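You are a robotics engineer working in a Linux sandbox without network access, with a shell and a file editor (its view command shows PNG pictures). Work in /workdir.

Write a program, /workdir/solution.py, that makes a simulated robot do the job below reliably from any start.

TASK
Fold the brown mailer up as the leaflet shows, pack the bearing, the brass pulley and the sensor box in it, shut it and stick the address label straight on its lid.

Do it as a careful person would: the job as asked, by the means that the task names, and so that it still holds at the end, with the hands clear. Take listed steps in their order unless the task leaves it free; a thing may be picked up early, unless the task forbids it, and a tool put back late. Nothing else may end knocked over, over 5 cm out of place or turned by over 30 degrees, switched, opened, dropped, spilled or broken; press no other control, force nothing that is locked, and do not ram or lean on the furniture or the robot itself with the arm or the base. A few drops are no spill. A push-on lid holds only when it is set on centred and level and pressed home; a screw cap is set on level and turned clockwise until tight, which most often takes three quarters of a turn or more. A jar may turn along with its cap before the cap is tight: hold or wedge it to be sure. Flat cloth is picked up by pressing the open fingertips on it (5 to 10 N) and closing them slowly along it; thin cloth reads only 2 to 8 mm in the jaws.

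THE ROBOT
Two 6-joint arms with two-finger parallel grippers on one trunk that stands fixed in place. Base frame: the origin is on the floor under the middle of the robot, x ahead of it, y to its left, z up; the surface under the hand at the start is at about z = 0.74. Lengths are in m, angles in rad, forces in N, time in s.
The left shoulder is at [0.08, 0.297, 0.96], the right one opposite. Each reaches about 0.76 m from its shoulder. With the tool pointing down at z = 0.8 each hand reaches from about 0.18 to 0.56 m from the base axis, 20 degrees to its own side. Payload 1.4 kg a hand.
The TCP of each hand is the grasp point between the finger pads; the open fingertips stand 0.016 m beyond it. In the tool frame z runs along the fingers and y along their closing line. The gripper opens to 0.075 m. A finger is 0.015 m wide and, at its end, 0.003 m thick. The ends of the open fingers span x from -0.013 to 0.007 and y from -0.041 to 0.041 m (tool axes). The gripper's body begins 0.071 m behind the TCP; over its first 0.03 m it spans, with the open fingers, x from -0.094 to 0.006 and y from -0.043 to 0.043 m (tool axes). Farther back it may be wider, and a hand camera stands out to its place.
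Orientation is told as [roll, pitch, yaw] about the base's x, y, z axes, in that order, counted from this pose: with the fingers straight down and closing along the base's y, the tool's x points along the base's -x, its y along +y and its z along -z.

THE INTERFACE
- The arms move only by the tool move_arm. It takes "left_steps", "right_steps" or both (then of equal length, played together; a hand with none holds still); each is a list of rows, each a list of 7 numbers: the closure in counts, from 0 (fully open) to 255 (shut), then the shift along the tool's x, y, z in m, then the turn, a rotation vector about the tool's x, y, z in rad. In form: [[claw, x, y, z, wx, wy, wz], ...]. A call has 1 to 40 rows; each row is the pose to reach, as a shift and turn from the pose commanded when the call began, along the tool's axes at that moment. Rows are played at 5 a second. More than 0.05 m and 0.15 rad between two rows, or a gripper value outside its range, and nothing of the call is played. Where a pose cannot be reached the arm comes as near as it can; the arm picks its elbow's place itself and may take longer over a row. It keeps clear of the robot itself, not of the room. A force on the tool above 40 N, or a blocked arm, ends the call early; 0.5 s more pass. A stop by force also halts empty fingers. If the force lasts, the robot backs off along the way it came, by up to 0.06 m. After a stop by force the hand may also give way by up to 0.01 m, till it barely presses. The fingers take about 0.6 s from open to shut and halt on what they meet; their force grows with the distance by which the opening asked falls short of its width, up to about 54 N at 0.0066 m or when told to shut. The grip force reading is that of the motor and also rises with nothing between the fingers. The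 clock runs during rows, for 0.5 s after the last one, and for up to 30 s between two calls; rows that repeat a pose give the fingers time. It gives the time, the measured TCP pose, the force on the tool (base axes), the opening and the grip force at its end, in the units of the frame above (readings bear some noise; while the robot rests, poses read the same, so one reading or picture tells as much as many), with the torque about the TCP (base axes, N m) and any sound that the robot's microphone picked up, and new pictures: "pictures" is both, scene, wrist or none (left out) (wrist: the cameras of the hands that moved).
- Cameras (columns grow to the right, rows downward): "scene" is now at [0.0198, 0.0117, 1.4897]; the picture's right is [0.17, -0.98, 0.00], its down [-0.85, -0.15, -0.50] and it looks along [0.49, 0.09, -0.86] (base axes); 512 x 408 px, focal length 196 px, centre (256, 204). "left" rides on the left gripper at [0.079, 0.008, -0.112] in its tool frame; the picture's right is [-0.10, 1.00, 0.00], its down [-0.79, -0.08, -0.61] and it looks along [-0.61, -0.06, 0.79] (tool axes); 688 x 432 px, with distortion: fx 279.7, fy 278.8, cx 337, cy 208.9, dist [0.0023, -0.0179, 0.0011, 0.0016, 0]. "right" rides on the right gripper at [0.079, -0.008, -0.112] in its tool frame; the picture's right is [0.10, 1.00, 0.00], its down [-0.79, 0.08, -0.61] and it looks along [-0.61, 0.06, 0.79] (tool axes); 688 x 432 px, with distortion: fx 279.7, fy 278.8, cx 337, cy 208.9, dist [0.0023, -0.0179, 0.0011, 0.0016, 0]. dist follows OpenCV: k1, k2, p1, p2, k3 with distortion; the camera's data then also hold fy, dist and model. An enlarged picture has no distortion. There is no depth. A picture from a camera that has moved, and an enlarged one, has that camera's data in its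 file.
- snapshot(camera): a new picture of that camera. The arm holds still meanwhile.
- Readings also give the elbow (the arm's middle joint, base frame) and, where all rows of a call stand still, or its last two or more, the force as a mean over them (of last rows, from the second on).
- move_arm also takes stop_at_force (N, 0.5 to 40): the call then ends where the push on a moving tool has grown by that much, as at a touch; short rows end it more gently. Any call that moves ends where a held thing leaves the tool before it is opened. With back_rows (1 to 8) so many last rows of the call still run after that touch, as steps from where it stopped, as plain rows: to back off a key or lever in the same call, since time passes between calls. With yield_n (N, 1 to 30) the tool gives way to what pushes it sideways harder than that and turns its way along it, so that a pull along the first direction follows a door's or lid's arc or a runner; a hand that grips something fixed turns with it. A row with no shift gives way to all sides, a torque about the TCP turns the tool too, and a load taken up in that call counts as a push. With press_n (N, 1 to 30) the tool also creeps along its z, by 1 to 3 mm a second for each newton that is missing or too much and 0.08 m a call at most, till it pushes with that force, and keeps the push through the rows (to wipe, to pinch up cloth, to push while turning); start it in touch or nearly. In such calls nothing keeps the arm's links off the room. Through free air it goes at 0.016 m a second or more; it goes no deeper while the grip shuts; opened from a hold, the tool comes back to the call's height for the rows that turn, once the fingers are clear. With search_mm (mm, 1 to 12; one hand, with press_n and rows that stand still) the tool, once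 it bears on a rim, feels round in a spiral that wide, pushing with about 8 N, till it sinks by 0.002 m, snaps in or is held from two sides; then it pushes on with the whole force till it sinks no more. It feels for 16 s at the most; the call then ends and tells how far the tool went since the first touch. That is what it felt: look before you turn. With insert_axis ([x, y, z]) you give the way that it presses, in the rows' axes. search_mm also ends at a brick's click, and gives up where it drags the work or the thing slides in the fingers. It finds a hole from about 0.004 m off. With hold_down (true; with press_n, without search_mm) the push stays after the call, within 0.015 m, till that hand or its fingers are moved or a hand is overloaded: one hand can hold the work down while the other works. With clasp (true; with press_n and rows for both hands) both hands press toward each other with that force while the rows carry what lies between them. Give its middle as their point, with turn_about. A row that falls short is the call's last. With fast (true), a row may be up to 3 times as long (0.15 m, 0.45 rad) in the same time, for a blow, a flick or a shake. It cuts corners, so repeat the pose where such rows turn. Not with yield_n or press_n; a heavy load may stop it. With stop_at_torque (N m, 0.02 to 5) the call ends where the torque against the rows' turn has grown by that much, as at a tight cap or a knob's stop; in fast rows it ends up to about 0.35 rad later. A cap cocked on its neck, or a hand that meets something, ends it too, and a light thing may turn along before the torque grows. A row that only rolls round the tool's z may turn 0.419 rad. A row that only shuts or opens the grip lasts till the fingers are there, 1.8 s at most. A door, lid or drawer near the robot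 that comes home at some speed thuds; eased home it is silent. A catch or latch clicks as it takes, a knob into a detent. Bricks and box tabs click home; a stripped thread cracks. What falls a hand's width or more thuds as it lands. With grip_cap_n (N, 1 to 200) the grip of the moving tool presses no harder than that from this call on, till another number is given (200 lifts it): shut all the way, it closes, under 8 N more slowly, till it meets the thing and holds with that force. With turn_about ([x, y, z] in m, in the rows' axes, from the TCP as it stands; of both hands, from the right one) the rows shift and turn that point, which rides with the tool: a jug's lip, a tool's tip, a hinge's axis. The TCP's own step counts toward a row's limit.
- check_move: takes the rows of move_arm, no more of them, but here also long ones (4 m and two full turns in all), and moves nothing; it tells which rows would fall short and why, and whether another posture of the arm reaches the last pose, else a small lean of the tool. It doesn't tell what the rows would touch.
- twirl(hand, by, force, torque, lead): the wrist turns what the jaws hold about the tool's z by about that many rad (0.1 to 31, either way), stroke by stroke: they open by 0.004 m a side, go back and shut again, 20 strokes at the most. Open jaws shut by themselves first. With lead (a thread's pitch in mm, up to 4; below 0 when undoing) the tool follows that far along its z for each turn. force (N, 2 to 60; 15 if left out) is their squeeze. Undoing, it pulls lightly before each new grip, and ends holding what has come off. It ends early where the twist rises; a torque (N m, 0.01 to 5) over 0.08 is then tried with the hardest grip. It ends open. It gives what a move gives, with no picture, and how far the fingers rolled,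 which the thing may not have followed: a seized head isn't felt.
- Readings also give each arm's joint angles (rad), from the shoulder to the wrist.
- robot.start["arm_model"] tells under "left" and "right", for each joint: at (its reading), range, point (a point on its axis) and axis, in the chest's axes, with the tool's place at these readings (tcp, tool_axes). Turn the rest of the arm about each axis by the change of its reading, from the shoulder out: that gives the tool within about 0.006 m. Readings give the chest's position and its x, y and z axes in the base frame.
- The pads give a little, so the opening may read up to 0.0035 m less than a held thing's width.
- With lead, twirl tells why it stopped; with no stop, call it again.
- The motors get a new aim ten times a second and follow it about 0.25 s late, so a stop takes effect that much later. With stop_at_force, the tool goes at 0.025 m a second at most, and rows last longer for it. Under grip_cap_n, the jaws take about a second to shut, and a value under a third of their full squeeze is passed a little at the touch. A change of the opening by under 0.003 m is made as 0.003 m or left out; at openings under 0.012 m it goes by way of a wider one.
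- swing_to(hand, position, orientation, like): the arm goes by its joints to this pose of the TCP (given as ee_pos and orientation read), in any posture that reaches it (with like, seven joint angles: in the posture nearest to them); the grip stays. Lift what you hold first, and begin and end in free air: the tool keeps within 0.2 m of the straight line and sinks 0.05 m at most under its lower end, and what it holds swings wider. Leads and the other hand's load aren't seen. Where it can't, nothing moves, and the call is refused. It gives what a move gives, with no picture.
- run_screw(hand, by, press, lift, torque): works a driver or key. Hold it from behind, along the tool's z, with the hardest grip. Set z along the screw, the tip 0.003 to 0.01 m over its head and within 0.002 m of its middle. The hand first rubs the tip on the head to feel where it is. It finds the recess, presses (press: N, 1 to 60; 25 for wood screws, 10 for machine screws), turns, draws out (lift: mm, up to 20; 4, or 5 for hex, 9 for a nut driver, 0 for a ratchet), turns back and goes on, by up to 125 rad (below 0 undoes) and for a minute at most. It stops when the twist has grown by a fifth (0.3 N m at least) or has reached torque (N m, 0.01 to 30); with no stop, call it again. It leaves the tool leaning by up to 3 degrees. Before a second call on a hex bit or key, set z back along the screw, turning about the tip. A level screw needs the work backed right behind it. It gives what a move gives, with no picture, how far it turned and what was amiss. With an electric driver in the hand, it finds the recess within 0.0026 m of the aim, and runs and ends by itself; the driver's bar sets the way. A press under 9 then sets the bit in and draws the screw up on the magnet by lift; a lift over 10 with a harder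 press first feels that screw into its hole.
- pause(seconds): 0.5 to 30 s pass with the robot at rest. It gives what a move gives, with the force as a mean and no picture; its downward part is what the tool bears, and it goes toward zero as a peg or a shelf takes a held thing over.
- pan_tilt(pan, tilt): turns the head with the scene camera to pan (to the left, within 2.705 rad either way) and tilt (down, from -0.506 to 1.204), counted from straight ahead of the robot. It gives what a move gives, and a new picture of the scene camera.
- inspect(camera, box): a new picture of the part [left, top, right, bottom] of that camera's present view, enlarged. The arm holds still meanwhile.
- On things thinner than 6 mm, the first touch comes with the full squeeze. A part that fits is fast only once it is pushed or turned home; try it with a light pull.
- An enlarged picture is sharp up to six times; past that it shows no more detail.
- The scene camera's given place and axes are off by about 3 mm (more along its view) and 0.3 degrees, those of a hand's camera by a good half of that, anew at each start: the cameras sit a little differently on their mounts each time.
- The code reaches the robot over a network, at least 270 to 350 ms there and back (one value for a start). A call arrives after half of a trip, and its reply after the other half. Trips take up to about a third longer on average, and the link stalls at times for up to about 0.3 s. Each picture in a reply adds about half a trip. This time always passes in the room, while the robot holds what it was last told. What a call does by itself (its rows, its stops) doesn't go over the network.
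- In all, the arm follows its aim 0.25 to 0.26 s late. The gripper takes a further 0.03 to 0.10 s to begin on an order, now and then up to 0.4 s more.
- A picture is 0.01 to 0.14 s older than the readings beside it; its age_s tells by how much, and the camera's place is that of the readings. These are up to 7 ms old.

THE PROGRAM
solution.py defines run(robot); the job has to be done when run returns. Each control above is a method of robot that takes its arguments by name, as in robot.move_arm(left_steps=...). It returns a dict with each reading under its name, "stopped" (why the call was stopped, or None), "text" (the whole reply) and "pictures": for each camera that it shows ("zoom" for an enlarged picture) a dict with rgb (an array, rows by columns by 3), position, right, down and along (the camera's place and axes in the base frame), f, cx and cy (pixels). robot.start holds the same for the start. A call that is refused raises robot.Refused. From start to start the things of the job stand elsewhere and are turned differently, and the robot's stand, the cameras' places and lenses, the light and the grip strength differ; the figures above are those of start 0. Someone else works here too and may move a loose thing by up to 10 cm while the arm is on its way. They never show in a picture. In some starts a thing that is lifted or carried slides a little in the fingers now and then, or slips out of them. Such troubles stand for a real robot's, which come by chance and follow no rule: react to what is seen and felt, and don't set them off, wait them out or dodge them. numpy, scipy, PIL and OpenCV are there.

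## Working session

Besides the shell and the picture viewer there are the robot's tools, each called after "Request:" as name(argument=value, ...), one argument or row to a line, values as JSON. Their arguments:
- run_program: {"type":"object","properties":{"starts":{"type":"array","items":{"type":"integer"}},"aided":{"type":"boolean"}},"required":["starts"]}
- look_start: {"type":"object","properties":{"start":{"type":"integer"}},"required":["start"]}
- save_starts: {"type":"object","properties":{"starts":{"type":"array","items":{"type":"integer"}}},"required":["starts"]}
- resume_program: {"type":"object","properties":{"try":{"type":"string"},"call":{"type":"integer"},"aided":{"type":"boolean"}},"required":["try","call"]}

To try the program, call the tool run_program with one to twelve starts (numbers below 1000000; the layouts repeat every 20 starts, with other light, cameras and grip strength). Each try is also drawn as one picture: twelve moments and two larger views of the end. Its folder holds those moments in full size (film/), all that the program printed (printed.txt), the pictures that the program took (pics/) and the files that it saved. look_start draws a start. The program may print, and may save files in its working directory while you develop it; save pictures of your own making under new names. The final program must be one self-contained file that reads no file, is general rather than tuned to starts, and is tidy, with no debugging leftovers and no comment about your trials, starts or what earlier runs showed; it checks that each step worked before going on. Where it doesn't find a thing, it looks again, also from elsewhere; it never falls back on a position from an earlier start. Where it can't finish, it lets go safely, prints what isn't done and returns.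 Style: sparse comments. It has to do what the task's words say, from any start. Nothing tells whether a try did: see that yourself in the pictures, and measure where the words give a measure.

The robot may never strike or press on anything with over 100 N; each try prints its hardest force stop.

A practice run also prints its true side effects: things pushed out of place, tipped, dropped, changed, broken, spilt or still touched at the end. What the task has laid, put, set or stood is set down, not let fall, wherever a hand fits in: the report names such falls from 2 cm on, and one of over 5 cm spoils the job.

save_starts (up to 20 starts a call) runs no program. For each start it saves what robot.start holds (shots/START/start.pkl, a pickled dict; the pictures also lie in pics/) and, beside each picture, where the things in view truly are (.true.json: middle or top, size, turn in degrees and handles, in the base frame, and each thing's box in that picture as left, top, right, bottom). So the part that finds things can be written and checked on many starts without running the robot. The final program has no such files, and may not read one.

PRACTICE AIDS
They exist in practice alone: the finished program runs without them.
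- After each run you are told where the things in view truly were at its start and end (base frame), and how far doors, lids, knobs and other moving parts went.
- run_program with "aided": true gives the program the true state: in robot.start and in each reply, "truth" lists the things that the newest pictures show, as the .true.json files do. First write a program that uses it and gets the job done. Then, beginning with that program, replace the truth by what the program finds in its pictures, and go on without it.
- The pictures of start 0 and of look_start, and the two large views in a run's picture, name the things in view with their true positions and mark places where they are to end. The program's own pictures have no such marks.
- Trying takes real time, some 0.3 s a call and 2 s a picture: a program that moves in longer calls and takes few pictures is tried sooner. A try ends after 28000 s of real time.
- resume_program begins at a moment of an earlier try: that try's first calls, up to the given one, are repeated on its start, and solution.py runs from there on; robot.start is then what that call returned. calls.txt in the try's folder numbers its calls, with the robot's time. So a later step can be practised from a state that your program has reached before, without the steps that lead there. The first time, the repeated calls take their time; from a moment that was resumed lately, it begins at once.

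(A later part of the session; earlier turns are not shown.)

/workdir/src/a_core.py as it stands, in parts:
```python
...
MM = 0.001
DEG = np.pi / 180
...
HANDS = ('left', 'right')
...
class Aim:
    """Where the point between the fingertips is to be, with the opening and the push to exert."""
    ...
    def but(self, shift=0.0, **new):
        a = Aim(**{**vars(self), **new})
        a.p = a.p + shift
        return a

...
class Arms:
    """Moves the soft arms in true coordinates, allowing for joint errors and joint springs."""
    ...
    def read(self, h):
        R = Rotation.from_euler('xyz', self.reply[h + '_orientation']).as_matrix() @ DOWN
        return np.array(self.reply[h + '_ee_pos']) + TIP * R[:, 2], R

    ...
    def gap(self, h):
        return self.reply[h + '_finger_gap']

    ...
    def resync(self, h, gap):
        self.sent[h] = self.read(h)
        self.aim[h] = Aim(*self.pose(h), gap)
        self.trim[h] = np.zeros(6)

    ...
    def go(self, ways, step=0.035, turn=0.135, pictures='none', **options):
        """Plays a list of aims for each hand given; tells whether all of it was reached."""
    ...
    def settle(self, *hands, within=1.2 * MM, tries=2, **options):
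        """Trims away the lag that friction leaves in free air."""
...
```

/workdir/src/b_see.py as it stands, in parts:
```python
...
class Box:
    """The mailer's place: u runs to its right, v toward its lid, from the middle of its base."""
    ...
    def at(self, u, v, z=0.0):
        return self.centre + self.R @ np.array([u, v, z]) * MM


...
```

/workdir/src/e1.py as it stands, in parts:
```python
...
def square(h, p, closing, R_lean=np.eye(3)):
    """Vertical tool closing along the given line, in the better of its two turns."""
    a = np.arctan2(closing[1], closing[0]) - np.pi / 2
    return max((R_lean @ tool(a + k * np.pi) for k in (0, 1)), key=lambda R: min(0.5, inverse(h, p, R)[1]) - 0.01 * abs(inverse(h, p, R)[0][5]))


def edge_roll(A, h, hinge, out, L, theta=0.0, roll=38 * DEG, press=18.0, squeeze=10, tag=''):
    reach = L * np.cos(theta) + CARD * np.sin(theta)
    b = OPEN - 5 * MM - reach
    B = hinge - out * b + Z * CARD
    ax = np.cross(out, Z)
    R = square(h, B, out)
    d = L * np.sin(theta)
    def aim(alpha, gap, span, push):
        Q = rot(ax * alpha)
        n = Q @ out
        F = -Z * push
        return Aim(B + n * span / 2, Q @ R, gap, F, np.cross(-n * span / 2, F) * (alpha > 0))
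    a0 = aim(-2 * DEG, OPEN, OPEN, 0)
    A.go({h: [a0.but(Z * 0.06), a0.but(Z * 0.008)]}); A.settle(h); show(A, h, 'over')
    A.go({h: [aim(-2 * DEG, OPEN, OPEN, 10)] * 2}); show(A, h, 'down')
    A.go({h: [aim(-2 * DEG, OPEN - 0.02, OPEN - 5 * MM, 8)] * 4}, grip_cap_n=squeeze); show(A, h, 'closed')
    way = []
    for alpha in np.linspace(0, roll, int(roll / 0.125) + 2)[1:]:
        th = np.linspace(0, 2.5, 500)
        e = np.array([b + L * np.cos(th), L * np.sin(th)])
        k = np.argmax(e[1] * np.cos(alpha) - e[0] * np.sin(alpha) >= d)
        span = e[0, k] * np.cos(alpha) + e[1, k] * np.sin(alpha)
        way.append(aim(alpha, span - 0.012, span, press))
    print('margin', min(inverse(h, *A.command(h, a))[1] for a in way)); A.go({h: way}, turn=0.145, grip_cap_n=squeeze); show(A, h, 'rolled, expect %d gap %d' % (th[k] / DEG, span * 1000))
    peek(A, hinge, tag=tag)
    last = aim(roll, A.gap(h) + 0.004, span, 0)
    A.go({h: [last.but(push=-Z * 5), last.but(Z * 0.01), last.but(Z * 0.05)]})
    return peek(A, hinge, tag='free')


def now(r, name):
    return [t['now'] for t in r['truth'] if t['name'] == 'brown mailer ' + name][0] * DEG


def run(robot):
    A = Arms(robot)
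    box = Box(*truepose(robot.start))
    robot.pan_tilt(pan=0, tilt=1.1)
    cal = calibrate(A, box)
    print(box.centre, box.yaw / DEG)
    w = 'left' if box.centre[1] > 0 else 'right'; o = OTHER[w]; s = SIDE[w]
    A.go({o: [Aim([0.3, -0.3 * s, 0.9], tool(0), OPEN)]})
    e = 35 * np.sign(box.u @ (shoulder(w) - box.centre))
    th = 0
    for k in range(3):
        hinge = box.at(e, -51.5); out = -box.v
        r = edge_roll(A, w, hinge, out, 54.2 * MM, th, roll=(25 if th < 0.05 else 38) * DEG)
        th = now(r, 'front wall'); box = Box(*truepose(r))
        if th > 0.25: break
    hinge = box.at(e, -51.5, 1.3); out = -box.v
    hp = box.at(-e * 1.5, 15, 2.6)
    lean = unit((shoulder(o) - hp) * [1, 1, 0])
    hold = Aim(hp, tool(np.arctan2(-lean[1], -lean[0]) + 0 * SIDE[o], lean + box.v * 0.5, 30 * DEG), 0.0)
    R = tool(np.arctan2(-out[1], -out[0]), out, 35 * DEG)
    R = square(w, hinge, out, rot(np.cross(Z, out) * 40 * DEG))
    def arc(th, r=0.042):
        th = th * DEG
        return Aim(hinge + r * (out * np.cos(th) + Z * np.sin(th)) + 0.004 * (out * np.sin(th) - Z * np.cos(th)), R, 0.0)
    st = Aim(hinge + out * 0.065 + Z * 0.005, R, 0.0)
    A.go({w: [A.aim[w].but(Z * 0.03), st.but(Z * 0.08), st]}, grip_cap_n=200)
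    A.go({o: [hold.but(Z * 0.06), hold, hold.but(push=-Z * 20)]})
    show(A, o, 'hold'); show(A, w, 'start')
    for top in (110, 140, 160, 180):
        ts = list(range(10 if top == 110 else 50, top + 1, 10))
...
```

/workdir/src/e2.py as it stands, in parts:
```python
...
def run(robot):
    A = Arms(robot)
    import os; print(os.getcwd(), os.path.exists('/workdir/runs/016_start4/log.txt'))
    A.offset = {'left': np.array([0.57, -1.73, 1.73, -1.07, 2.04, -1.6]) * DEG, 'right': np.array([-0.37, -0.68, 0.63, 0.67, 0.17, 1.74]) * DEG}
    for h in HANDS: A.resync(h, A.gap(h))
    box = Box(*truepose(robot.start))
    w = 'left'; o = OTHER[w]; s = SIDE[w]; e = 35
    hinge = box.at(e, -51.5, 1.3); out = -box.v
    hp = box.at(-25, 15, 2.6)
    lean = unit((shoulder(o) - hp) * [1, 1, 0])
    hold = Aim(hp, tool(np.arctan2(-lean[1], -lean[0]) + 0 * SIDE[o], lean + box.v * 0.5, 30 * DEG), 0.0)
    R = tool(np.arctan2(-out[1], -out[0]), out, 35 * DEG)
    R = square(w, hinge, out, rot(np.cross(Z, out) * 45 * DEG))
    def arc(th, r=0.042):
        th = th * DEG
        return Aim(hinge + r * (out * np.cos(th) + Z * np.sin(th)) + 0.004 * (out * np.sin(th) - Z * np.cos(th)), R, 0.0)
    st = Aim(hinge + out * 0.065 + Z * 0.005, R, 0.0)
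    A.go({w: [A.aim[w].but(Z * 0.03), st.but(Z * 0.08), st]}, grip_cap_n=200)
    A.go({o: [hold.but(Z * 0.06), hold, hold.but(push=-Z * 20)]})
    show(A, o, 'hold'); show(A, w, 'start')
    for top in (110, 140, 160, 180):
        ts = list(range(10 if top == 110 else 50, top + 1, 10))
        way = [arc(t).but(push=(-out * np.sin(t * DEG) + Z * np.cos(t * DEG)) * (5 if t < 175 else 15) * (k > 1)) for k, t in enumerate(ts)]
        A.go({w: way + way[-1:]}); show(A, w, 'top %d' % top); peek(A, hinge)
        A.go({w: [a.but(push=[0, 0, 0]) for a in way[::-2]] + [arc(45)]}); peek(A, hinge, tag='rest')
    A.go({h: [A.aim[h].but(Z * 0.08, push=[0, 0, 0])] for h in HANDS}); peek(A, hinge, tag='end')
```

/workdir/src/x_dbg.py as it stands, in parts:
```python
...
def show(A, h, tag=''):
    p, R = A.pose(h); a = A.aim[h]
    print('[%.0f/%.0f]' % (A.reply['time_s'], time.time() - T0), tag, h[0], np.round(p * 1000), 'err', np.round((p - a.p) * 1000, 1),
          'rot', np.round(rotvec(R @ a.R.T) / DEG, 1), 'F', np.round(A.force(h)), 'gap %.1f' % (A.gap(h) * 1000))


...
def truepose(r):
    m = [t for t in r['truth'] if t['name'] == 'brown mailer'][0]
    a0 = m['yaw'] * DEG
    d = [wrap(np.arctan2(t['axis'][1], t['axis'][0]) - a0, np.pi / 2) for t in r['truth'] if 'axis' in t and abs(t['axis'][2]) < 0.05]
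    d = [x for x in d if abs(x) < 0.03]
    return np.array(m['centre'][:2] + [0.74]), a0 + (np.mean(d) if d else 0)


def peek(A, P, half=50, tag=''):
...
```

```bash
cd /workdir; d=$(ls -d runs/* | tail -1); echo $d; cut -c1-190 $d/log.txt | sed -e 's/ [a-z]*=0//g' | tail -n +5
```

```text
runs/018_start1
left True [-0.04 -1.48  2.58 -2.85 -1.36  0.17] [-1.4 -0.4 -0.1]
right True [-0.62  2.72 -3.74  3.91 -0.93 -2.3 ] [1.1 0.4 0.2]
[21/43] press r [388. -41. 737.] err [-1.3 -0.9 -6.1] rot [-0.3  0.2 -0.1] F [ 1. -0. 19.] gap 74.9
3 0.0732 5.3 27.4
5 0.073 5.6 29.3
7 0.073 4.6 31.3
10 0.0682 6.7 33.2
14 0.053 7.4 35.5
20 0.0283 7.2 37.6
[42/88] press 6 r [388. -42. 740.] err [-1.6 -2.  -3. ] rot [-0.5  0.1 -0.1] F [ 0. -0.  6.] gap 74.9
     | [0.372, -0.027, 0.741] yaw -99.0 tilt 0
[45/99] drag r [397. -85. 740.] err [ 7.5 15.6 -2.2] rot [ 2.1 -1.8  0.4] F [2. 4. 4.] gap 74.9
    [-0.11, -0.12, 0.01]
     | [0.375, -0.055, 0.742] yaw -99.0 tilt 0
[48/106] drag r [388. -57. 741.] err [ -1.6 -17.2  -1.9] rot [-2.8  0.5 -0. ] F [-3. -6.  5.] gap 74.9
    [0.08, 0.07, 0.09]
     | [0.37, -0.038, 0.741] yaw -99.0 tilt 0
[50/115] turn r [400. -34. 742.] err [10.7  6.2 -0.9] rot [ 1.5 -2.3 -0.3] F [4. 3. 7.] gap 74.9
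    [-0.01, 0.24, -0.07]
     | [0.37, -0.038, 0.741] yaw -99.0 tilt 0
[53/124] turn r [384. -53. 740.] err [ -5.1 -12.8  -2.2] rot [-2.6  1.   0.9] F [-3. -5.  6.] gap 74.9
    [0.19, 0.11, 0.1]
     | [0.369, -0.036, 0.741] yaw -100.0 tilt 0
[57/134] press 16 r [388. -44. 737.] err [-1.1 -4.1 -5.4] rot [-0.4  0.6 -0.1] F [-2. -4. 16.] gap 74.9
     | [0.369, -0.036, 0.741] yaw -100.0 tilt 0
[59/142] drag r [397. -64. 740.] err [ 8.1 36.2 -2.5] rot [ 5.9 -2.8  0.9] F [-1.  6. 15.] gap 74.4
    [-0.47, -0.27, 0.03]
     | [0.375, -0.05, 0.742] yaw -99.0 tilt 0
[62/150] drag r [393. -58. 738.] err [  3.7 -17.6  -4.4] rot [-1.8  0.5  0.3] F [ 1. -6. 16.] gap 74.4
    [0.43, 0.37, 0.1]
     | [0.375, -0.05, 0.741] yaw -99.0 tilt 0
[64/157] turn r [403. -34. 739.] err [13.6  6.  -3.3] rot [ 2.5 -2.1 -0.9] F [ 4.  1. 16.] gap 74.6
    [-0.05, 0.52, -0.11]
     | [0.375, -0.05, 0.741] yaw -99.0 tilt 0
[67/165] turn r [391. -56. 739.] err [  1.9 -15.9  -3.6] rot [-2.4  0.1  1.1] F [ 1. -2. 13.] gap 74.6
    [0.26, 0.24, 0.16]
     | [0.375, -0.05, 0.741] yaw -99.0 tilt 0
[73/176] lean 0 f 10 r [390. -41. 739.] err [ 1.2 -0.8 -3.9] rot [-0.2 -0.5 -0.1] F [ 0. -0. 10.] gap 0.0
    cmd off [ -9.  -7. -28.] 0.04
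[75/179] lean 0 f 15 r [391. -42. 737.] err [ 1.4 -1.5 -5.2] rot [-0.3 -0.3 -0.1] F [-1. -0. 14.] gap 0.0
    cmd off [-14. -11. -41.] 0.06
[77/182] lean 0 f 20 r [391. -42. 737.] err [ 1.5 -1.6 -6. ] rot [-0.4 -0.4 -0.2] F [ 1.  2. 21.] gap 0.0
    cmd off [-20. -16. -55.] 0.07
[78/185] lean 0 f 25 r [390. -42. 736.] err [ 1.2 -1.8 -7. ] rot [-0.3 -0.3 -0.2] F [ 1.  1. 24.] gap 0.0
    cmd off [-26. -20. -68.] 0.09
[80/188] lean 0 f 30 r [388. -43. 734.] err [-1.1 -2.6 -9. ] rot [-0.4 -0.1 -0.1] F [ 1.  1. 29.] gap 0.0
    cmd off [-32. -25. -81.] 0.11
[86/196] lean 30 f 10 r [389. -41. 742.] err [-0.1 -0.8 -0.4] rot [-0.4 -0.4 -0.1] F [ 0.  0. 10.] gap 0.0
    cmd off [-34. -31. -34.] 0.16
[88/199] lean 30 f 15 r [387. -42. 740.] err [-1.9 -2.1 -2.2] rot [-0.6  0.5 -0.1] F [-0. -0. 16.] gap 0.0
    cmd off [-52. -47. -48.] 0.25
[90/202] lean 30 f 20 r [384. -44. 738.] err [-4.8 -3.5 -4.6] rot [-0.7  0.8  0. ] F [-0.  1. 21.] gap 0.0
    cmd off [-71. -64. -61.] 0.33
[92/205] lean 30 f 25 r [382. -44. 735.] err [-7.  -4.4 -7.8] rot [-0.7  1.1  0. ] F [ 1.  2. 25.] gap 0.0
    cmd off [-90. -80. -71.] 0.41
[94/209] lean 30 f 30 r [380. -45. 732.] err [ -8.7  -5.2 -10.7] rot [-0.8  1.4  0.1] F [-0.  2. 29.] gap 0.0
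    cmd off [-110.  -98.  -79.] 0.5
v 0.0 row 27, 28 (row 27: the arm would meet the robot's body; short by 0.012 m and 0.0 rad; no clear posture reaches the last pose from here)
v 0.15 row 27, 28 (row 27: the arm would meet the robot's body; short by 0.011 m and 0.0 rad; no clear posture reaches the last pose from here)
v90 0.0 row 3, 4, 5, 6, 7, 8, 9, 10, 11, 12, 13, 14, 15, 16, 17, 18, 19, 20, 21, 22, 23, 24, 25, 26, 27, 28 (row 3: joint 6 at its end (1 is at the shoulder);
v90 0.15 row 18, 19, 20, 21, 22, 23, 24, 25, 26, 27, 28 (row 18: joint 6 at its end (1 is at the shoulder); short by 0.007 m and 0.0 rad; no clear posture reac
v-60 0.0 row 22, 23, 24, 25, 26, 27, 28 (row 22: the arm would meet the robot's body; short by 0.012 m and 0.0 rad; no clear posture reaches the last pose from
v-60 0.15 row 22, 23, 24, 25, 26, 27, 28 (row 22: the arm would meet the robot's body; short by 0.011 m and 0.0 rad; no clear posture reaches the last pose from
p20 0.0 row 13, 14, 15, 16, 17, 18, 19, 20, 21, 22, 23, 24, 25, 26, 27, 28 (row 13: the arm would meet the robot's body; short by 0.007 m and 0.0 rad; no clea
p20 0.15 row 13, 14, 15, 16, 17, 18, 19, 20, 21, 22, 23, 24, 25, 26, 27, 28 (row 13: the arm would meet the robot's body; short by 0.004 m and 0.0 rad; no clea
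p35 0.0 row 11, 12, 13, 14, 15, 16, 17, 18, 19, 20, 21, 22, 23, 24, 25, 26, 27, 28 (row 11: the arm would meet the robot's body; short by 0.005 m and 0.0 rad;
p35 0.15 row 11, 12, 13, 14, 15, 16, 17, 18, 19, 20, 21, 22, 23, 24, 25, 26, 27, 28 (row 11: the arm would meet the robot's body; short by 0.004 m and 0.0 rad;
y90 p35 0.0 row 17, 18, 19, 20, 21, 22, 23, 24, 25, 26, 27, 28 (row 17: the arm would meet the robot's body; short by 0.011 m and 0.0 rad; no clear posture reache
y90 p35 0.15 row 17, 18, 19, 20, 21, 22, 23, 24, 25, 26, 27, 28 (row 17: the arm would meet the robot's body; short by 0.007 m and 0.0 rad; no clear posture reache
y90 p50 0.0 row 10, 11, 12, 13, 14, 15, 16, 17, 18, 19, 20, 21, 22, 23, 24, 25, 26, 27, 28 (row 10: the arm would meet the robot's body; short by 0.004 m and 0.0 
y90 p50 0.15 row 11, 12, 13, 14, 15, 16, 17, 18, 19, 20, 21, 22, 23, 24, 25, 26, 27, 28 (row 11: the arm would meet the robot's body; short by 0.011 m and 0.0 rad;
```

```bash
cd /workdir; python3 - <<'E'
s=open('src/e1.py').read()
s=s.replace("way.append(aim(alpha, span - 0.012, span, press))","way.append(aim(alpha, 0.0, span, press))")
s=s.replace("squeeze=10, tag=''","squeeze=8, tag='', close=False").replace("press=18.0","press=24.0")
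s=s.replace("""    last = aim(roll, A.gap(h) + 0.004, span, 0)
""","""    if close:
        for cap in (12, 16, 16):
            span = max(A.gap(h) - 0.015, 0.003)
            A.go({h: [aim(roll, 0.0, (A.gap(h) + span) / 2, press)] + [aim(roll, 0.0, span, press)] * 4}, grip_cap_n=cap); show(A, h, 'closing'); peek(A, hinge)
        span = A.gap(h)
        A.go({h: [aim(roll, span + 0.004, span, press), aim(roll, 0.035, 0.035, press), aim(0, 0.065, 0.065, 10), aim(0, 0.07, 0.07, 0).but(Z * 0.06)]})
        return peek(A, hinge, tag='free')
    last = aim(roll, A.gap(h) + 0.004, span, 0)
""")
i=s.index('def run(robot)')
s=s[:i]+'''def run(robot):
    A = Arms(robot)
    A.offset = {'left': np.array([0.57, -1.73, 1.73, -1.07, 2.04, -1.6]) * DEG, 'right': np.array([-0.37, -0.68, 0.63, 0.67, 0.17, 1.74]) * DEG}
    for h in HANDS: A.resync(h, A.gap(h))
    r = robot.start
    w = 'left'; e = 50
    for k in range(3):
        th = now(r, 'front wall'); box = Box(*truepose(r))
        if th > 72 * DEG: break
        hinge = box.at(e, -51.5); out = -box.v
        r = edge_roll(A, w, hinge, out, 54.2 * MM, th, roll=40 * DEG, close=True)
    for top in (140, 160, 180):
        th = now(r, 'front wall'); box = Box(*truepose(r))
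        hinge = box.at(e, -51.5, 1.3); out = -box.v
        R = square(w, hinge, out)
        def arc(t, r=0.054):
            return Aim(hinge + r * (out * np.cos(t) + Z * np.sin(t)), R, 0.008, -Z * 8)
        way = [arc(t, 0.05) for t in np.arange(th, top * DEG, 8 * DEG)] + [arc(top * DEG, 0.05)] * 2
        A.go({w: [way[0].but(Z * 0.03, push=[0, 0, 0]), way[0].but(Z * 0.015, push=[0, 0, 0])]}, grip_cap_n=200); A.settle(w)
        A.go({w: way}); show(A, w, 'top %d' % top); peek(A, hinge)
        A.go({w: [a.but(Z * 0.004, push=[0, 0, 0]) for a in way[::-2]] + [way[0].but(Z * 0.03, push=[0, 0, 0])]}); r = peek(A, hinge, tag='rest')
'''
open('src/e4.py','w').write(s)
E
cat src/a_core.py src/b_see.py src/x_dbg.py src/e4.py > solution.py
```

```text
(no output)
```

Request:
resume_program(
  try="016_start4",
  call=32,
  aided=true,
)

```text
start 4: the program ran to its end; ended at 148 s after 65 calls; force stops 3, the hardest at 44 N; side effects: none; picture: runs/019_start4/film.png
truly, at the start (base frame, m): brown mailer middle [0.414, 0.144, 0.741], turned -146.0 degrees; bearing middle [0.24, 0.222, 0.749], turned 39.0 degrees; brown mailer inside top [0.416, 0.141, 0.743], turned -146.0 degrees; brass pulley middle [0.338, 0.364, 0.753], turned -146.0 degrees; sensor box middle [0.463, 0.383, 0.753], turned -165.0 degrees; address label middle [0.395, -0.251, 0.815], turned -87.0 degrees; brown mailer right inner wall middle [0.27, 0.046, 0.741], turned to -0.0 degrees (shut 90.0, open 0.0); brown mailer right wall top middle [0.294, 0.063, 0.741], turned to -0.0 degrees (shut 90.0, open 0.0); brown mailer right back ear middle [0.368, 0.021, 0.741], turned to 0.0 degrees (shut 90.0, open 0.0); brown mailer right outer wall middle [0.319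, 0.08, 0.741], turned to -0.0 degrees (shut 90.0, open 0.0); brown mailer right lid wing middle [0.422, -0.038, 0.741], turned to 0.0 degrees (shut 90.0, open 0.0); brown mailer right front ear middle [0.282, 0.147, 0.741], turned to -0.0 degrees (shut 90.0, open 0.0); brown mailer front wall middle [0.37, 0.209, 0.741], turned to 0.0 degrees (shut 90.0, open 0.0); brown mailer left front ear middle [0.459, 0.268, 0.741], turned to -0.0 degrees (shut 90.0, open 0.0); brown mailer back wall middle [0.458, 0.08, 0.741], turned to -0.0 degrees (shut 90.0, open 0.0); brown mailer lid middle [0.501, 0.017, 0.741], turned to -0.0 degrees (shut 90.0, open 0.0)
truly, at the end (base frame, m): brown mailer middle [0.434, 0.116, 0.742], turned -144.0 degrees; bearing middle [0.24, 0.222, 0.749], turned 39.0 degrees; brown mailer inside top [0.437, 0.112, 0.743], turned -144.0 degrees; brass pulley middle [0.338, 0.364, 0.753], turned -146.0 degrees; sensor box middle [0.463, 0.383, 0.753], turned -165.0 degrees; address label middle [0.395, -0.251, 0.815], turned -87.0 degrees; brown mailer front wall middle [0.389, 0.178, 0.747], turned to 12.8 degrees (shut 90.0, open 0.0); brown mailer right front ear middle [0.303, 0.114, 0.747], turned to 0.9 degrees (shut 90.0, open 0.0); brown mailer right outer wall middle [0.341, 0.048, 0.742], turned to 0.4 degrees (shut 90.0, open 0.0); brown mailer right wall top middle [0.317, 0.031, 0.742], turned to -0.1 degrees (shut 90.0, open 0.0); brown mailer left front ear middle [0.477, 0.24, 0.747], turned to 0.2 degrees (shut 90.0, open 0.0); brown mailer right inner wall middle [0.293, 0.014, 0.742], turned to -0.0 degrees (shut 90.0, open 0.0); brown mailer back wall middle [0.48, 0.052, 0.742], turned to -0.0 degrees (shut 90.0, open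 0.0); brown mailer right back ear middle [0.392, -0.009, 0.742], turned to 0.1 degrees (shut 90.0, open 0.0); label feeder middle [0.439, -0.249, 0.777], turned -87.0 degrees; brown mailer left outer wall middle [0.528, 0.183, 0.742], turned to 0.2 degrees (shut 90.0, open 0.0)
truly, parts that move: brown mailer right inner wall turns from 90 (shut) to 0 (open) degrees: -0 at the start, -0 to -0 on the way, -0 at the end; brown mailer right wall top turns from 90 (shut) to 0 (open) degrees: -0 at the start, -0.1 to -0 on the way, -0.1 at the end; brown mailer right back ear turns from 90 (shut) to 0 (open) degrees: 0 at the start, 0 to 0.1 on the way, 0.1 at the end; brown mailer right outer wall turns from 90 (shut) to 0 (open) degrees: -0 at the start, -0 to 0.9 on the way, 0.4 at the end; brown mailer right lid wing turns from 90 (shut) to 0 (open) degrees: 0 at the start, 0 to 0 on the way, 0 at the end; brown mailer right front ear turns from 90 (shut) to 0 (open) degrees: -0 at the start, -0 to 1 on the way, 0.9 at the end; brown mailer front wall turns from 90 (shut) to 0 (open) degrees: 0 at the start, 0 to 48.2 on the way, 12.8 at the end; brown mailer left front ear turns from 90 (shut) to 0 (open) degrees: -0 at the start, -0 to 0.2 on the way, 0.2 at the end
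```

```bash
cd /workdir; d=$(ls -d runs/* | tail -1); echo $d; cut -c1-170 $d/log.txt | sed -e 's/ [a-z]*=0//g'
```

```text
runs/019_start4
[57/9] over l [339. 165. 750.] err [ 0.9 -1.5  0.3] rot [-0.8 -0.  -0.1] F [ 2. -2.  1.] gap 75.0
[59/13] down l [339. 166. 746.] err [0.7 0.1 4.7] rot [-0.2  0.1 -0. ] F [ 1. -1. 19.] gap 74.7
[60/17] closed l [334. 171. 745.] err [-5.7  6.5  3.6] rot [ 1.1  1.5 -0.2] F [-2.  1. 14.] gap 56.8
margin 0.3420083868583623
[64/25] rolled, expect 81 gap 55 l [351. 151. 750.] err [  3.1  -2.4 -10.6] rot [-1.1 -0.5  1.1] F [-2. -0. 24.] gap 5.5
     fw=11 rfe=1 | [0.42, 0.138, 0.742] yaw -145.0 tilt 0
!! stopped in row 3 (left hand): the force on the tool passed its limit at 44 N (the readings are from after the stop); the commanded pose is now the measured one []
[66/33] closing l [341. 155. 754.] err [0. 0. 0.] rot [0. 0. 0.] F [-0.  0.  1.] gap 0.0
     rfe=1 fw=11 | [0.42, 0.139, 0.742] yaw -145.0 tilt 0
!! None ['left : row 1 (row 1: joint 4 at its end (1 is at the shoulder); short by 0.027 m and 0.07 rad)']
[68/38] closing l [342. 155. 754.] err [0. 0. 0.] rot [0. 0. 0.] F [-1.  1.  1.] gap 0.0
     rfe=1 fw=11 | [0.42, 0.139, 0.742] yaw -145.0 tilt 0
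!! None ['left : row 1 (row 1: joint 4 at its end (1 is at the shoulder); short by 0.028 m and 0.07 rad)']
[69/43] closing l [342. 155. 754.] err [0. 0. 0.] rot [0. 0. 0.] F [-1.  1.  2.] gap 0.0
     rfe=1 fw=11 | [0.42, 0.139, 0.742] yaw -145.0 tilt 0
!! None ['left : row 1 (row 1: joint 4 at its end (1 is at the shoulder); short by 0.028 m and 0.07 rad)']
    free rfe=1 fw=11 | [0.42, 0.139, 0.742] yaw -145.0 tilt 0
[76/60] over l [342. 167. 746.] err [ 5.1 -2.2 -2.8] rot [-0.3 -1.2  0.7] F [ 2. -1. -0.] gap 73.0
[78/63] down l [342. 170. 744.] err [4.9 0.3 2.8] rot [ 0.1 -1.   0.7] F [-3.  0. 14.] gap 72.7
[80/67] closed l [343. 166. 744.] err [ 4.6 -0.9  2.6] rot [-0.2 -0.7  0.5] F [-4.  2. 11.] gap 55.0
margin 0.3176046367827794
[82/74] rolled, expect 62 gap 62 l [353. 157. 764.] err [ 7.7 -1.4  1.7] rot [-1.4 -0.   1.4] F [-5.  3. 24.] gap 48.0
     fw=48 rfe=1 | [0.43, 0.125, 0.742] yaw -143.0 tilt 0
!! stopped in row 3 (left hand): the force on the tool passed its limit at 43 N (the readings are from after the stop); the commanded pose is now the measured one []
[84/81] closing l [344. 162. 774.] err [0. 0. 0.] rot [0. 0. 0.] F [ 1. -1. -0.] gap 46.0
     fw=18 rfe=1 | [0.435, 0.121, 0.741] yaw -145.0 tilt 0
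!! None ['left : row 1 (row 1: joint 4 at its end (1 is at the shoulder); short by 0.026 m and 0.07 rad)']
[86/86] closing l [349. 159. 768.] err [0. 0. 0.] rot [0. 0. 0.] F [-2.  0.  1.] gap 39.5
     fw=15 rfe=1 | [0.434, 0.121, 0.742] yaw -145.0 tilt 0
!! None ['left : row 1 (row 1: joint 4 at its end (1 is at the shoulder); short by 0.025 m and 0.052 rad)']
[88/91] closing l [351. 158. 767.] err [0. 0. 0.] rot [0. 0. 0.] F [-2.  1.  1.] gap 12.5
     fw=15 rfe=1 | [0.434, 0.121, 0.742] yaw -145.0 tilt 0
!! None ['left : row 1 (row 1: joint 4 at its end (1 is at the shoulder); short by 0.026 m and 0.052 rad)']
    free fw=15 rfe=1 | [0.434, 0.121, 0.742] yaw -145.0 tilt 0
[95/110] over l [355. 150. 750.] err [ 3.4 -1.7  0.5] rot [-0.6 -0.8  0.2] F [ 2. -2. -1.] gap 72.5
[97/114] down l [355. 152. 747.] err [2.7 0.1 5.5] rot [ 0.2 -0.4  0.2] F [ 0. -2. 14.] gap 72.5
[98/118] closed l [350. 155. 745.] err [-3.5  5.8  4.1] rot [ 1.6  0.9 -0.4] F [-4.  2. 14.] gap 55.8
margin 0.22255534619751738
!! stopped in row 9 (left hand): the force on the tool passed its limit at 40 N (the readings are from after the stop); the commanded pose is now the measured one []
[101/125] rolled, expect 68 gap 60 l [353. 146. 760.] err [0. 0. 0.] rot [0. 0. 0.] F [ 0. -1.  2.] gap 21.0
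     fw=13 rfe=1 row=1 | [0.431, 0.123, 0.742] yaw -146.0 tilt 0
!! None ['left : row 1 (row 1: joint 4 at its end (1 is at the shoulder); short by 0.03 m and 0.07 rad)']
[103/131] closing l [356. 144. 757.] err [0. 0. 0.] rot [0. 0. 0.] F [-1.  1.  1.] gap 12.0
     fw=13 rfe=1 row=1 | [0.431, 0.123, 0.742] yaw -146.0 tilt 0
!! None ['left : row 1 (row 1: joint 4 at its end (1 is at the shoulder); short by 0.026 m and 0.052 rad)']
[105/135] closing l [357. 144. 756.] err [0. 0. 0.] rot [0. 0. 0.] F [-0.  0.  0.] gap 0.3
     fw=13 rfe=1 row=1 | [0.431, 0.123, 0.742] yaw -146.0 tilt 0
!! None ['left : row 1 (row 1: joint 4 at its end (1 is at the shoulder); short by 0.028 m and 0.052 rad)']
[106/140] closing l [357. 144. 756.] err [0. 0. 0.] rot [0. 0. 0.] F [-1.  1. -2.] gap 0.3
     fw=13 rfe=1 row=1 | [0.431, 0.123, 0.742] yaw -146.0 tilt 0
!! None ['left : row 1 (row 1: joint 4 at its end (1 is at the shoulder); short by 0.027 m and 0.052 rad)']
    free fw=13 rfe=1 row=1 | [0.431, 0.123, 0.742] yaw -146.0 tilt 0
[118/160] top 140 l [375. 118. 758.] err [ -6.9  13.  -15.4] rot [2.2 1.7 0.5] F [-1.  1.  0.] gap 8.5
     fw=13 row=1 rfe=1 | [0.431, 0.122, 0.742] yaw -145.0 tilt 0
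    rest fw=13 rfe=1 row=1 | [0.431, 0.122, 0.742] yaw -145.0 tilt 0
[130/180] top 160 l [376. 114. 748.] err [-11.1  16.4 -10.8] rot [2.5 2.4 0.1] F [-3.  2.  6.] gap 8.5
     row=1 fw=13 rfe=1 | [0.432, 0.121, 0.741] yaw -145.0 tilt 0
    rest fw=13 rfe=1 row=1 | [0.432, 0.121, 0.741] yaw -145.0 tilt 0
[143/202] top 180 l [378. 114. 747.] err [-11.7  20.1   5.7] rot [3.1 3.4 0.2] F [-3.  5. 14.] gap 8.3
     fw=13 rfe=1 | [0.433, 0.119, 0.741] yaw -145.0 tilt 0
    rest fw=13 rfe=1 | [0.434, 0.116, 0.742] yaw -144.0 tilt 0
```

```bash
cd /workdir; python3 - <<'E'
s=open('src/e2.py').read()
s=s.replace("e = 35\n","e = -35\n").replace("hp = box.at(-25, 15, 2.6)","hp = box.at(30, 14, 2.6)").replace("hold.but(push=-Z * 20)","hold.but(push=-Z * 14)")
s=s.replace("lean + box.v * 0.5, 30 * DEG","lean + box.v * 0.5, 25 * DEG")
s=s.replace("(110, 140, 160, 180)","(110, 140, 160, 180, 180)")
open('src/e2.py','w').write(s)
E
cat src/a_core.py src/b_see.py src/x_dbg.py src/e2.py > solution.py
```

```text
(no output)
```

Request:
resume_program(
  try="016_start4",
  call=32,
  aided=true,
)

```text
start 4: the program ran to its end; ended at 101 s after 25 calls; force stops 0; side effects: none; picture: runs/020_start4/film.png
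truly, at the start (base frame, m): brown mailer middle [0.414, 0.144, 0.741], turned -146.0 degrees; bearing middle [0.24, 0.222, 0.749], turned 39.0 degrees; brown mailer inside top [0.416, 0.141, 0.743], turned -146.0 degrees; brass pulley middle [0.338, 0.364, 0.753], turned -146.0 degrees; sensor box middle [0.463, 0.383, 0.753], turned -165.0 degrees; address label middle [0.395, -0.251, 0.815], turned -87.0 degrees; brown mailer right inner wall middle [0.27, 0.046, 0.741], turned to -0.0 degrees (shut 90.0, open 0.0); brown mailer right wall top middle [0.294, 0.063, 0.741], turned to -0.0 degrees (shut 90.0, open 0.0); brown mailer right back ear middle [0.368, 0.021, 0.741], turned to 0.0 degrees (shut 90.0, open 0.0); brown mailer right outer wall middle [0.319, 0.08, 0.741], turned to -0.0 degrees (shut 90.0, open 0.0); brown mailer right lid wing middle [0.422, -0.038, 0.741], turned to 0.0 degrees (shut 90.0, open 0.0); brown mailer right front ear middle [0.282, 0.147, 0.741], turned to -0.0 degrees (shut 90.0, open 0.0); brown mailer front wall middle [0.37, 0.209, 0.741], turned to 0.0 degrees (shut 90.0, open 0.0); brown mailer left front ear middle [0.459, 0.268, 0.741], turned to -0.0 degrees (shut 90.0, open 0.0); brown mailer back wall middle [0.458, 0.08, 0.741], turned to -0.0 degrees (shut 90.0, open 0.0); brown mailer lid middle [0.501, 0.017, 0.741], turned to -0.0 degrees (shut 90.0, open 0.0)
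truly, at the end (base frame, m): brown mailer middle [0.416, 0.134, 0.742], turned -146.0 degrees; bearing middle [0.24, 0.222, 0.749], turned 39.0 degrees; brown mailer inside top [0.418, 0.131, 0.743], turned -146.0 degrees; brass pulley middle [0.338, 0.364, 0.753], turned -146.0 degrees; sensor box middle [0.463, 0.383, 0.753], turned -165.0 degrees; brown mailer front wall middle [0.388, 0.175, 0.768], turned to 93.5 degrees (shut 90.0, open 0.0); brown mailer back wall middle [0.46, 0.069, 0.742], turned to -0.0 degrees (shut 90.0, open 0.0); brown mailer left front ear middle [0.464, 0.244, 0.767], turned to -38.2 degrees (shut 90.0, open 0.0); brown mailer right outer wall middle [0.321, 0.069, 0.742], turned to 0.1 degrees (shut 90.0, open 0.0); brown mailer right front ear middle [0.296, 0.13, 0.767], turned to -41.1 degrees (shut 90.0, open 0.0); brown mailer right back ear middle [0.371, 0.01, 0.742], turned to 0.1 degrees (shut 90.0, open 0.0); brown mailer right wall top middle [0.297, 0.052, 0.742], turned to -0.0 degrees (shut 90.0, open 0.0); brown mailer lid middle [0.503, 0.006, 0.742], turned to -0.0 degrees (shut 90.0, open 0.0); brown mailer right inner wall middle [0.273, 0.036, 0.742], turned to -0.0 degrees (shut 90.0, open 0.0); brown mailer left outer wall middle [0.511, 0.199, 0.742], turned to 0.1 degrees (shut 90.0, open 0.0); brown mailer right lid wing middle [0.424, -0.048, 0.742], turned to 0.0 degrees (shut 90.0, open 0.0)
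truly, parts that move: brown mailer right inner wall turns from 90 (shut) to 0 (open) degrees: -0 at the start, -0 to -0 on the way, -0 at the end; brown mailer right wall top turns from 90 (shut) to 0 (open) degrees: -0 at the start, -0 to -0 on the way, -0 at the end; brown mailer right back ear turns from 90 (shut) to 0 (open) degrees: 0 at the start, 0 to 0.1 on the way, 0.1 at the end; brown mailer right outer wall turns from 90 (shut) to 0 (open) degrees: -0 at the start, -0 to 1 on the way, 0.1 at the end; brown mailer right lid wing turns from 90 (shut) to 0 (open) degrees: 0 at the start, 0 to 0 on the way, 0 at the end; brown mailer right front ear turns from 90 (shut) to 0 (open) degrees: -0 at the start, -77 to 0.2 on the way, -41.1 at the end; brown mailer front wall turns from 90 (shut) to 0 (open) degrees: 0 at the start, 0 to 160.6 on the way, 93.5 at the end; brown mailer left front ear turns from 90 (shut) to 0 (open) degrees: -0 at the start, -71.8 to -0 on the way, -38.2 at the end
```

```bash
cd /workdir; d=$(ls -d runs/* | tail -1); echo $d; cut -c1-170 $d/log.txt | sed -e 's/ [a-z]*=0//g'
```

```text
runs/020_start4
/workdir/runs/020_start4 True
[61/11] hold r [399. 106. 748.] err [-3. -3.  5.] rot [-0.6  0.1 -0.2] F [-1. -0. 19.] gap 0.0
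[61/11] start l [383. 251. 749.] err [ 1.8 -2.2  2.9] rot [ 0.1 -0.5 -0.1] F [-1. -0.  0.] gap 0.0
[64/18] top 110 l [425. 191. 782.] err [ 1.  -0.7  0.2] rot [ 0.5 -0.1  0.1] F [-3.  2.  0.] gap 0.0
     fw=108 row=1 | [0.42, 0.138, 0.741] yaw -146.0 tilt 0
    rest fw=58 row=1 | [0.42, 0.138, 0.741] yaw -146.0 tilt 0
[71/36] top 140 l [436. 175. 775.] err [ 0.8 -1.2  3.9] rot [-0.  -0.5 -0.2] F [-2.  3.  4.] gap 0.0
     fw=135 lfe=-2 rfe=-2 | [0.42, 0.138, 0.741] yaw -146.0 tilt 0
    rest fw=72 lfe=-1 rfe=-1 | [0.42, 0.138, 0.741] yaw -146.0 tilt 0
[78/51] top 160 l [439. 171. 771.] err [-1.2  1.9 11.3] rot [-1.1 -0.3  0.2] F [-6.  4. 11.] gap 0.0
     fw=143 lfe=-18 rfe=-18 | [0.42, 0.138, 0.741] yaw -146.0 tilt 0
    rest fw=80 lfe=-5 rfe=-5 | [0.42, 0.138, 0.741] yaw -146.0 tilt 0
[86/71] top 180 l [446. 164. 759.] err [ 3.2 -2.3 13.9] rot [-2.5 -1.5 -0.5] F [-3.  2. 19.] gap 0.0
     fw=160 lfe=-68 rfe=-74 | [0.42, 0.138, 0.741] yaw -146.0 tilt 0
    rest fw=90 lfe=-34 rfe=-37 | [0.42, 0.138, 0.741] yaw -146.0 tilt 0
[94/93] top 180 l [445. 165. 758.] err [ 3.  -0.8 12.5] rot [-0.7 -1.1 -0.1] F [-4.  3. 23.] gap 0.0
     fw=161 lfe=-72 rfe=-77 | [0.42, 0.138, 0.741] yaw -146.0 tilt 0
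    rest fw=94 lfe=-38 rfe=-41 | [0.42, 0.138, 0.741] yaw -146.0 tilt 0
    end fw=94 lfe=-38 rfe=-41 | [0.416, 0.134, 0.742] yaw -146.0 tilt 0
```

```bash
cd /workdir; python3 - <<'E'
import sys; sys.path.insert(0,'/workdir/dev')
from tools import *
fs=['runs/015_start19/pics/002_left.png','runs/015_start19/pics/002_right.png','runs/016_start6/pics/003_right.png','runs/016_start4/pics/005_left.png']
exec(open('src/a_core.py').read()); exec(open('src/b_see.py').read())
o=[]
for f in fs:
    im=np.array(Image.open(f).convert('RGB')); o.append(im)
Image.fromarray(np.vstack([np.hstack(o[:2]),np.hstack(o[2:])])).save('/tmp/m.png')
print(json.load(open(fs[0][:-4]+'.json')))
E
```

```text
{'position': [0.3281, 0.0906, 0.9621], 'right': [0.4362, 0.89, -0.1332], 'down': [0.7071, -0.2475, 0.6623], 'along': [0.5564, -0.383, -0.7373], 'f': 279.7, 'cx': 337.0, 'cy': 208.9, 'fy': 278.8, 'dist': [0.0023, -0.0179, 0.0011, 0.0016, 0], 'model': 'radial', 'age_s': 0.043}
```

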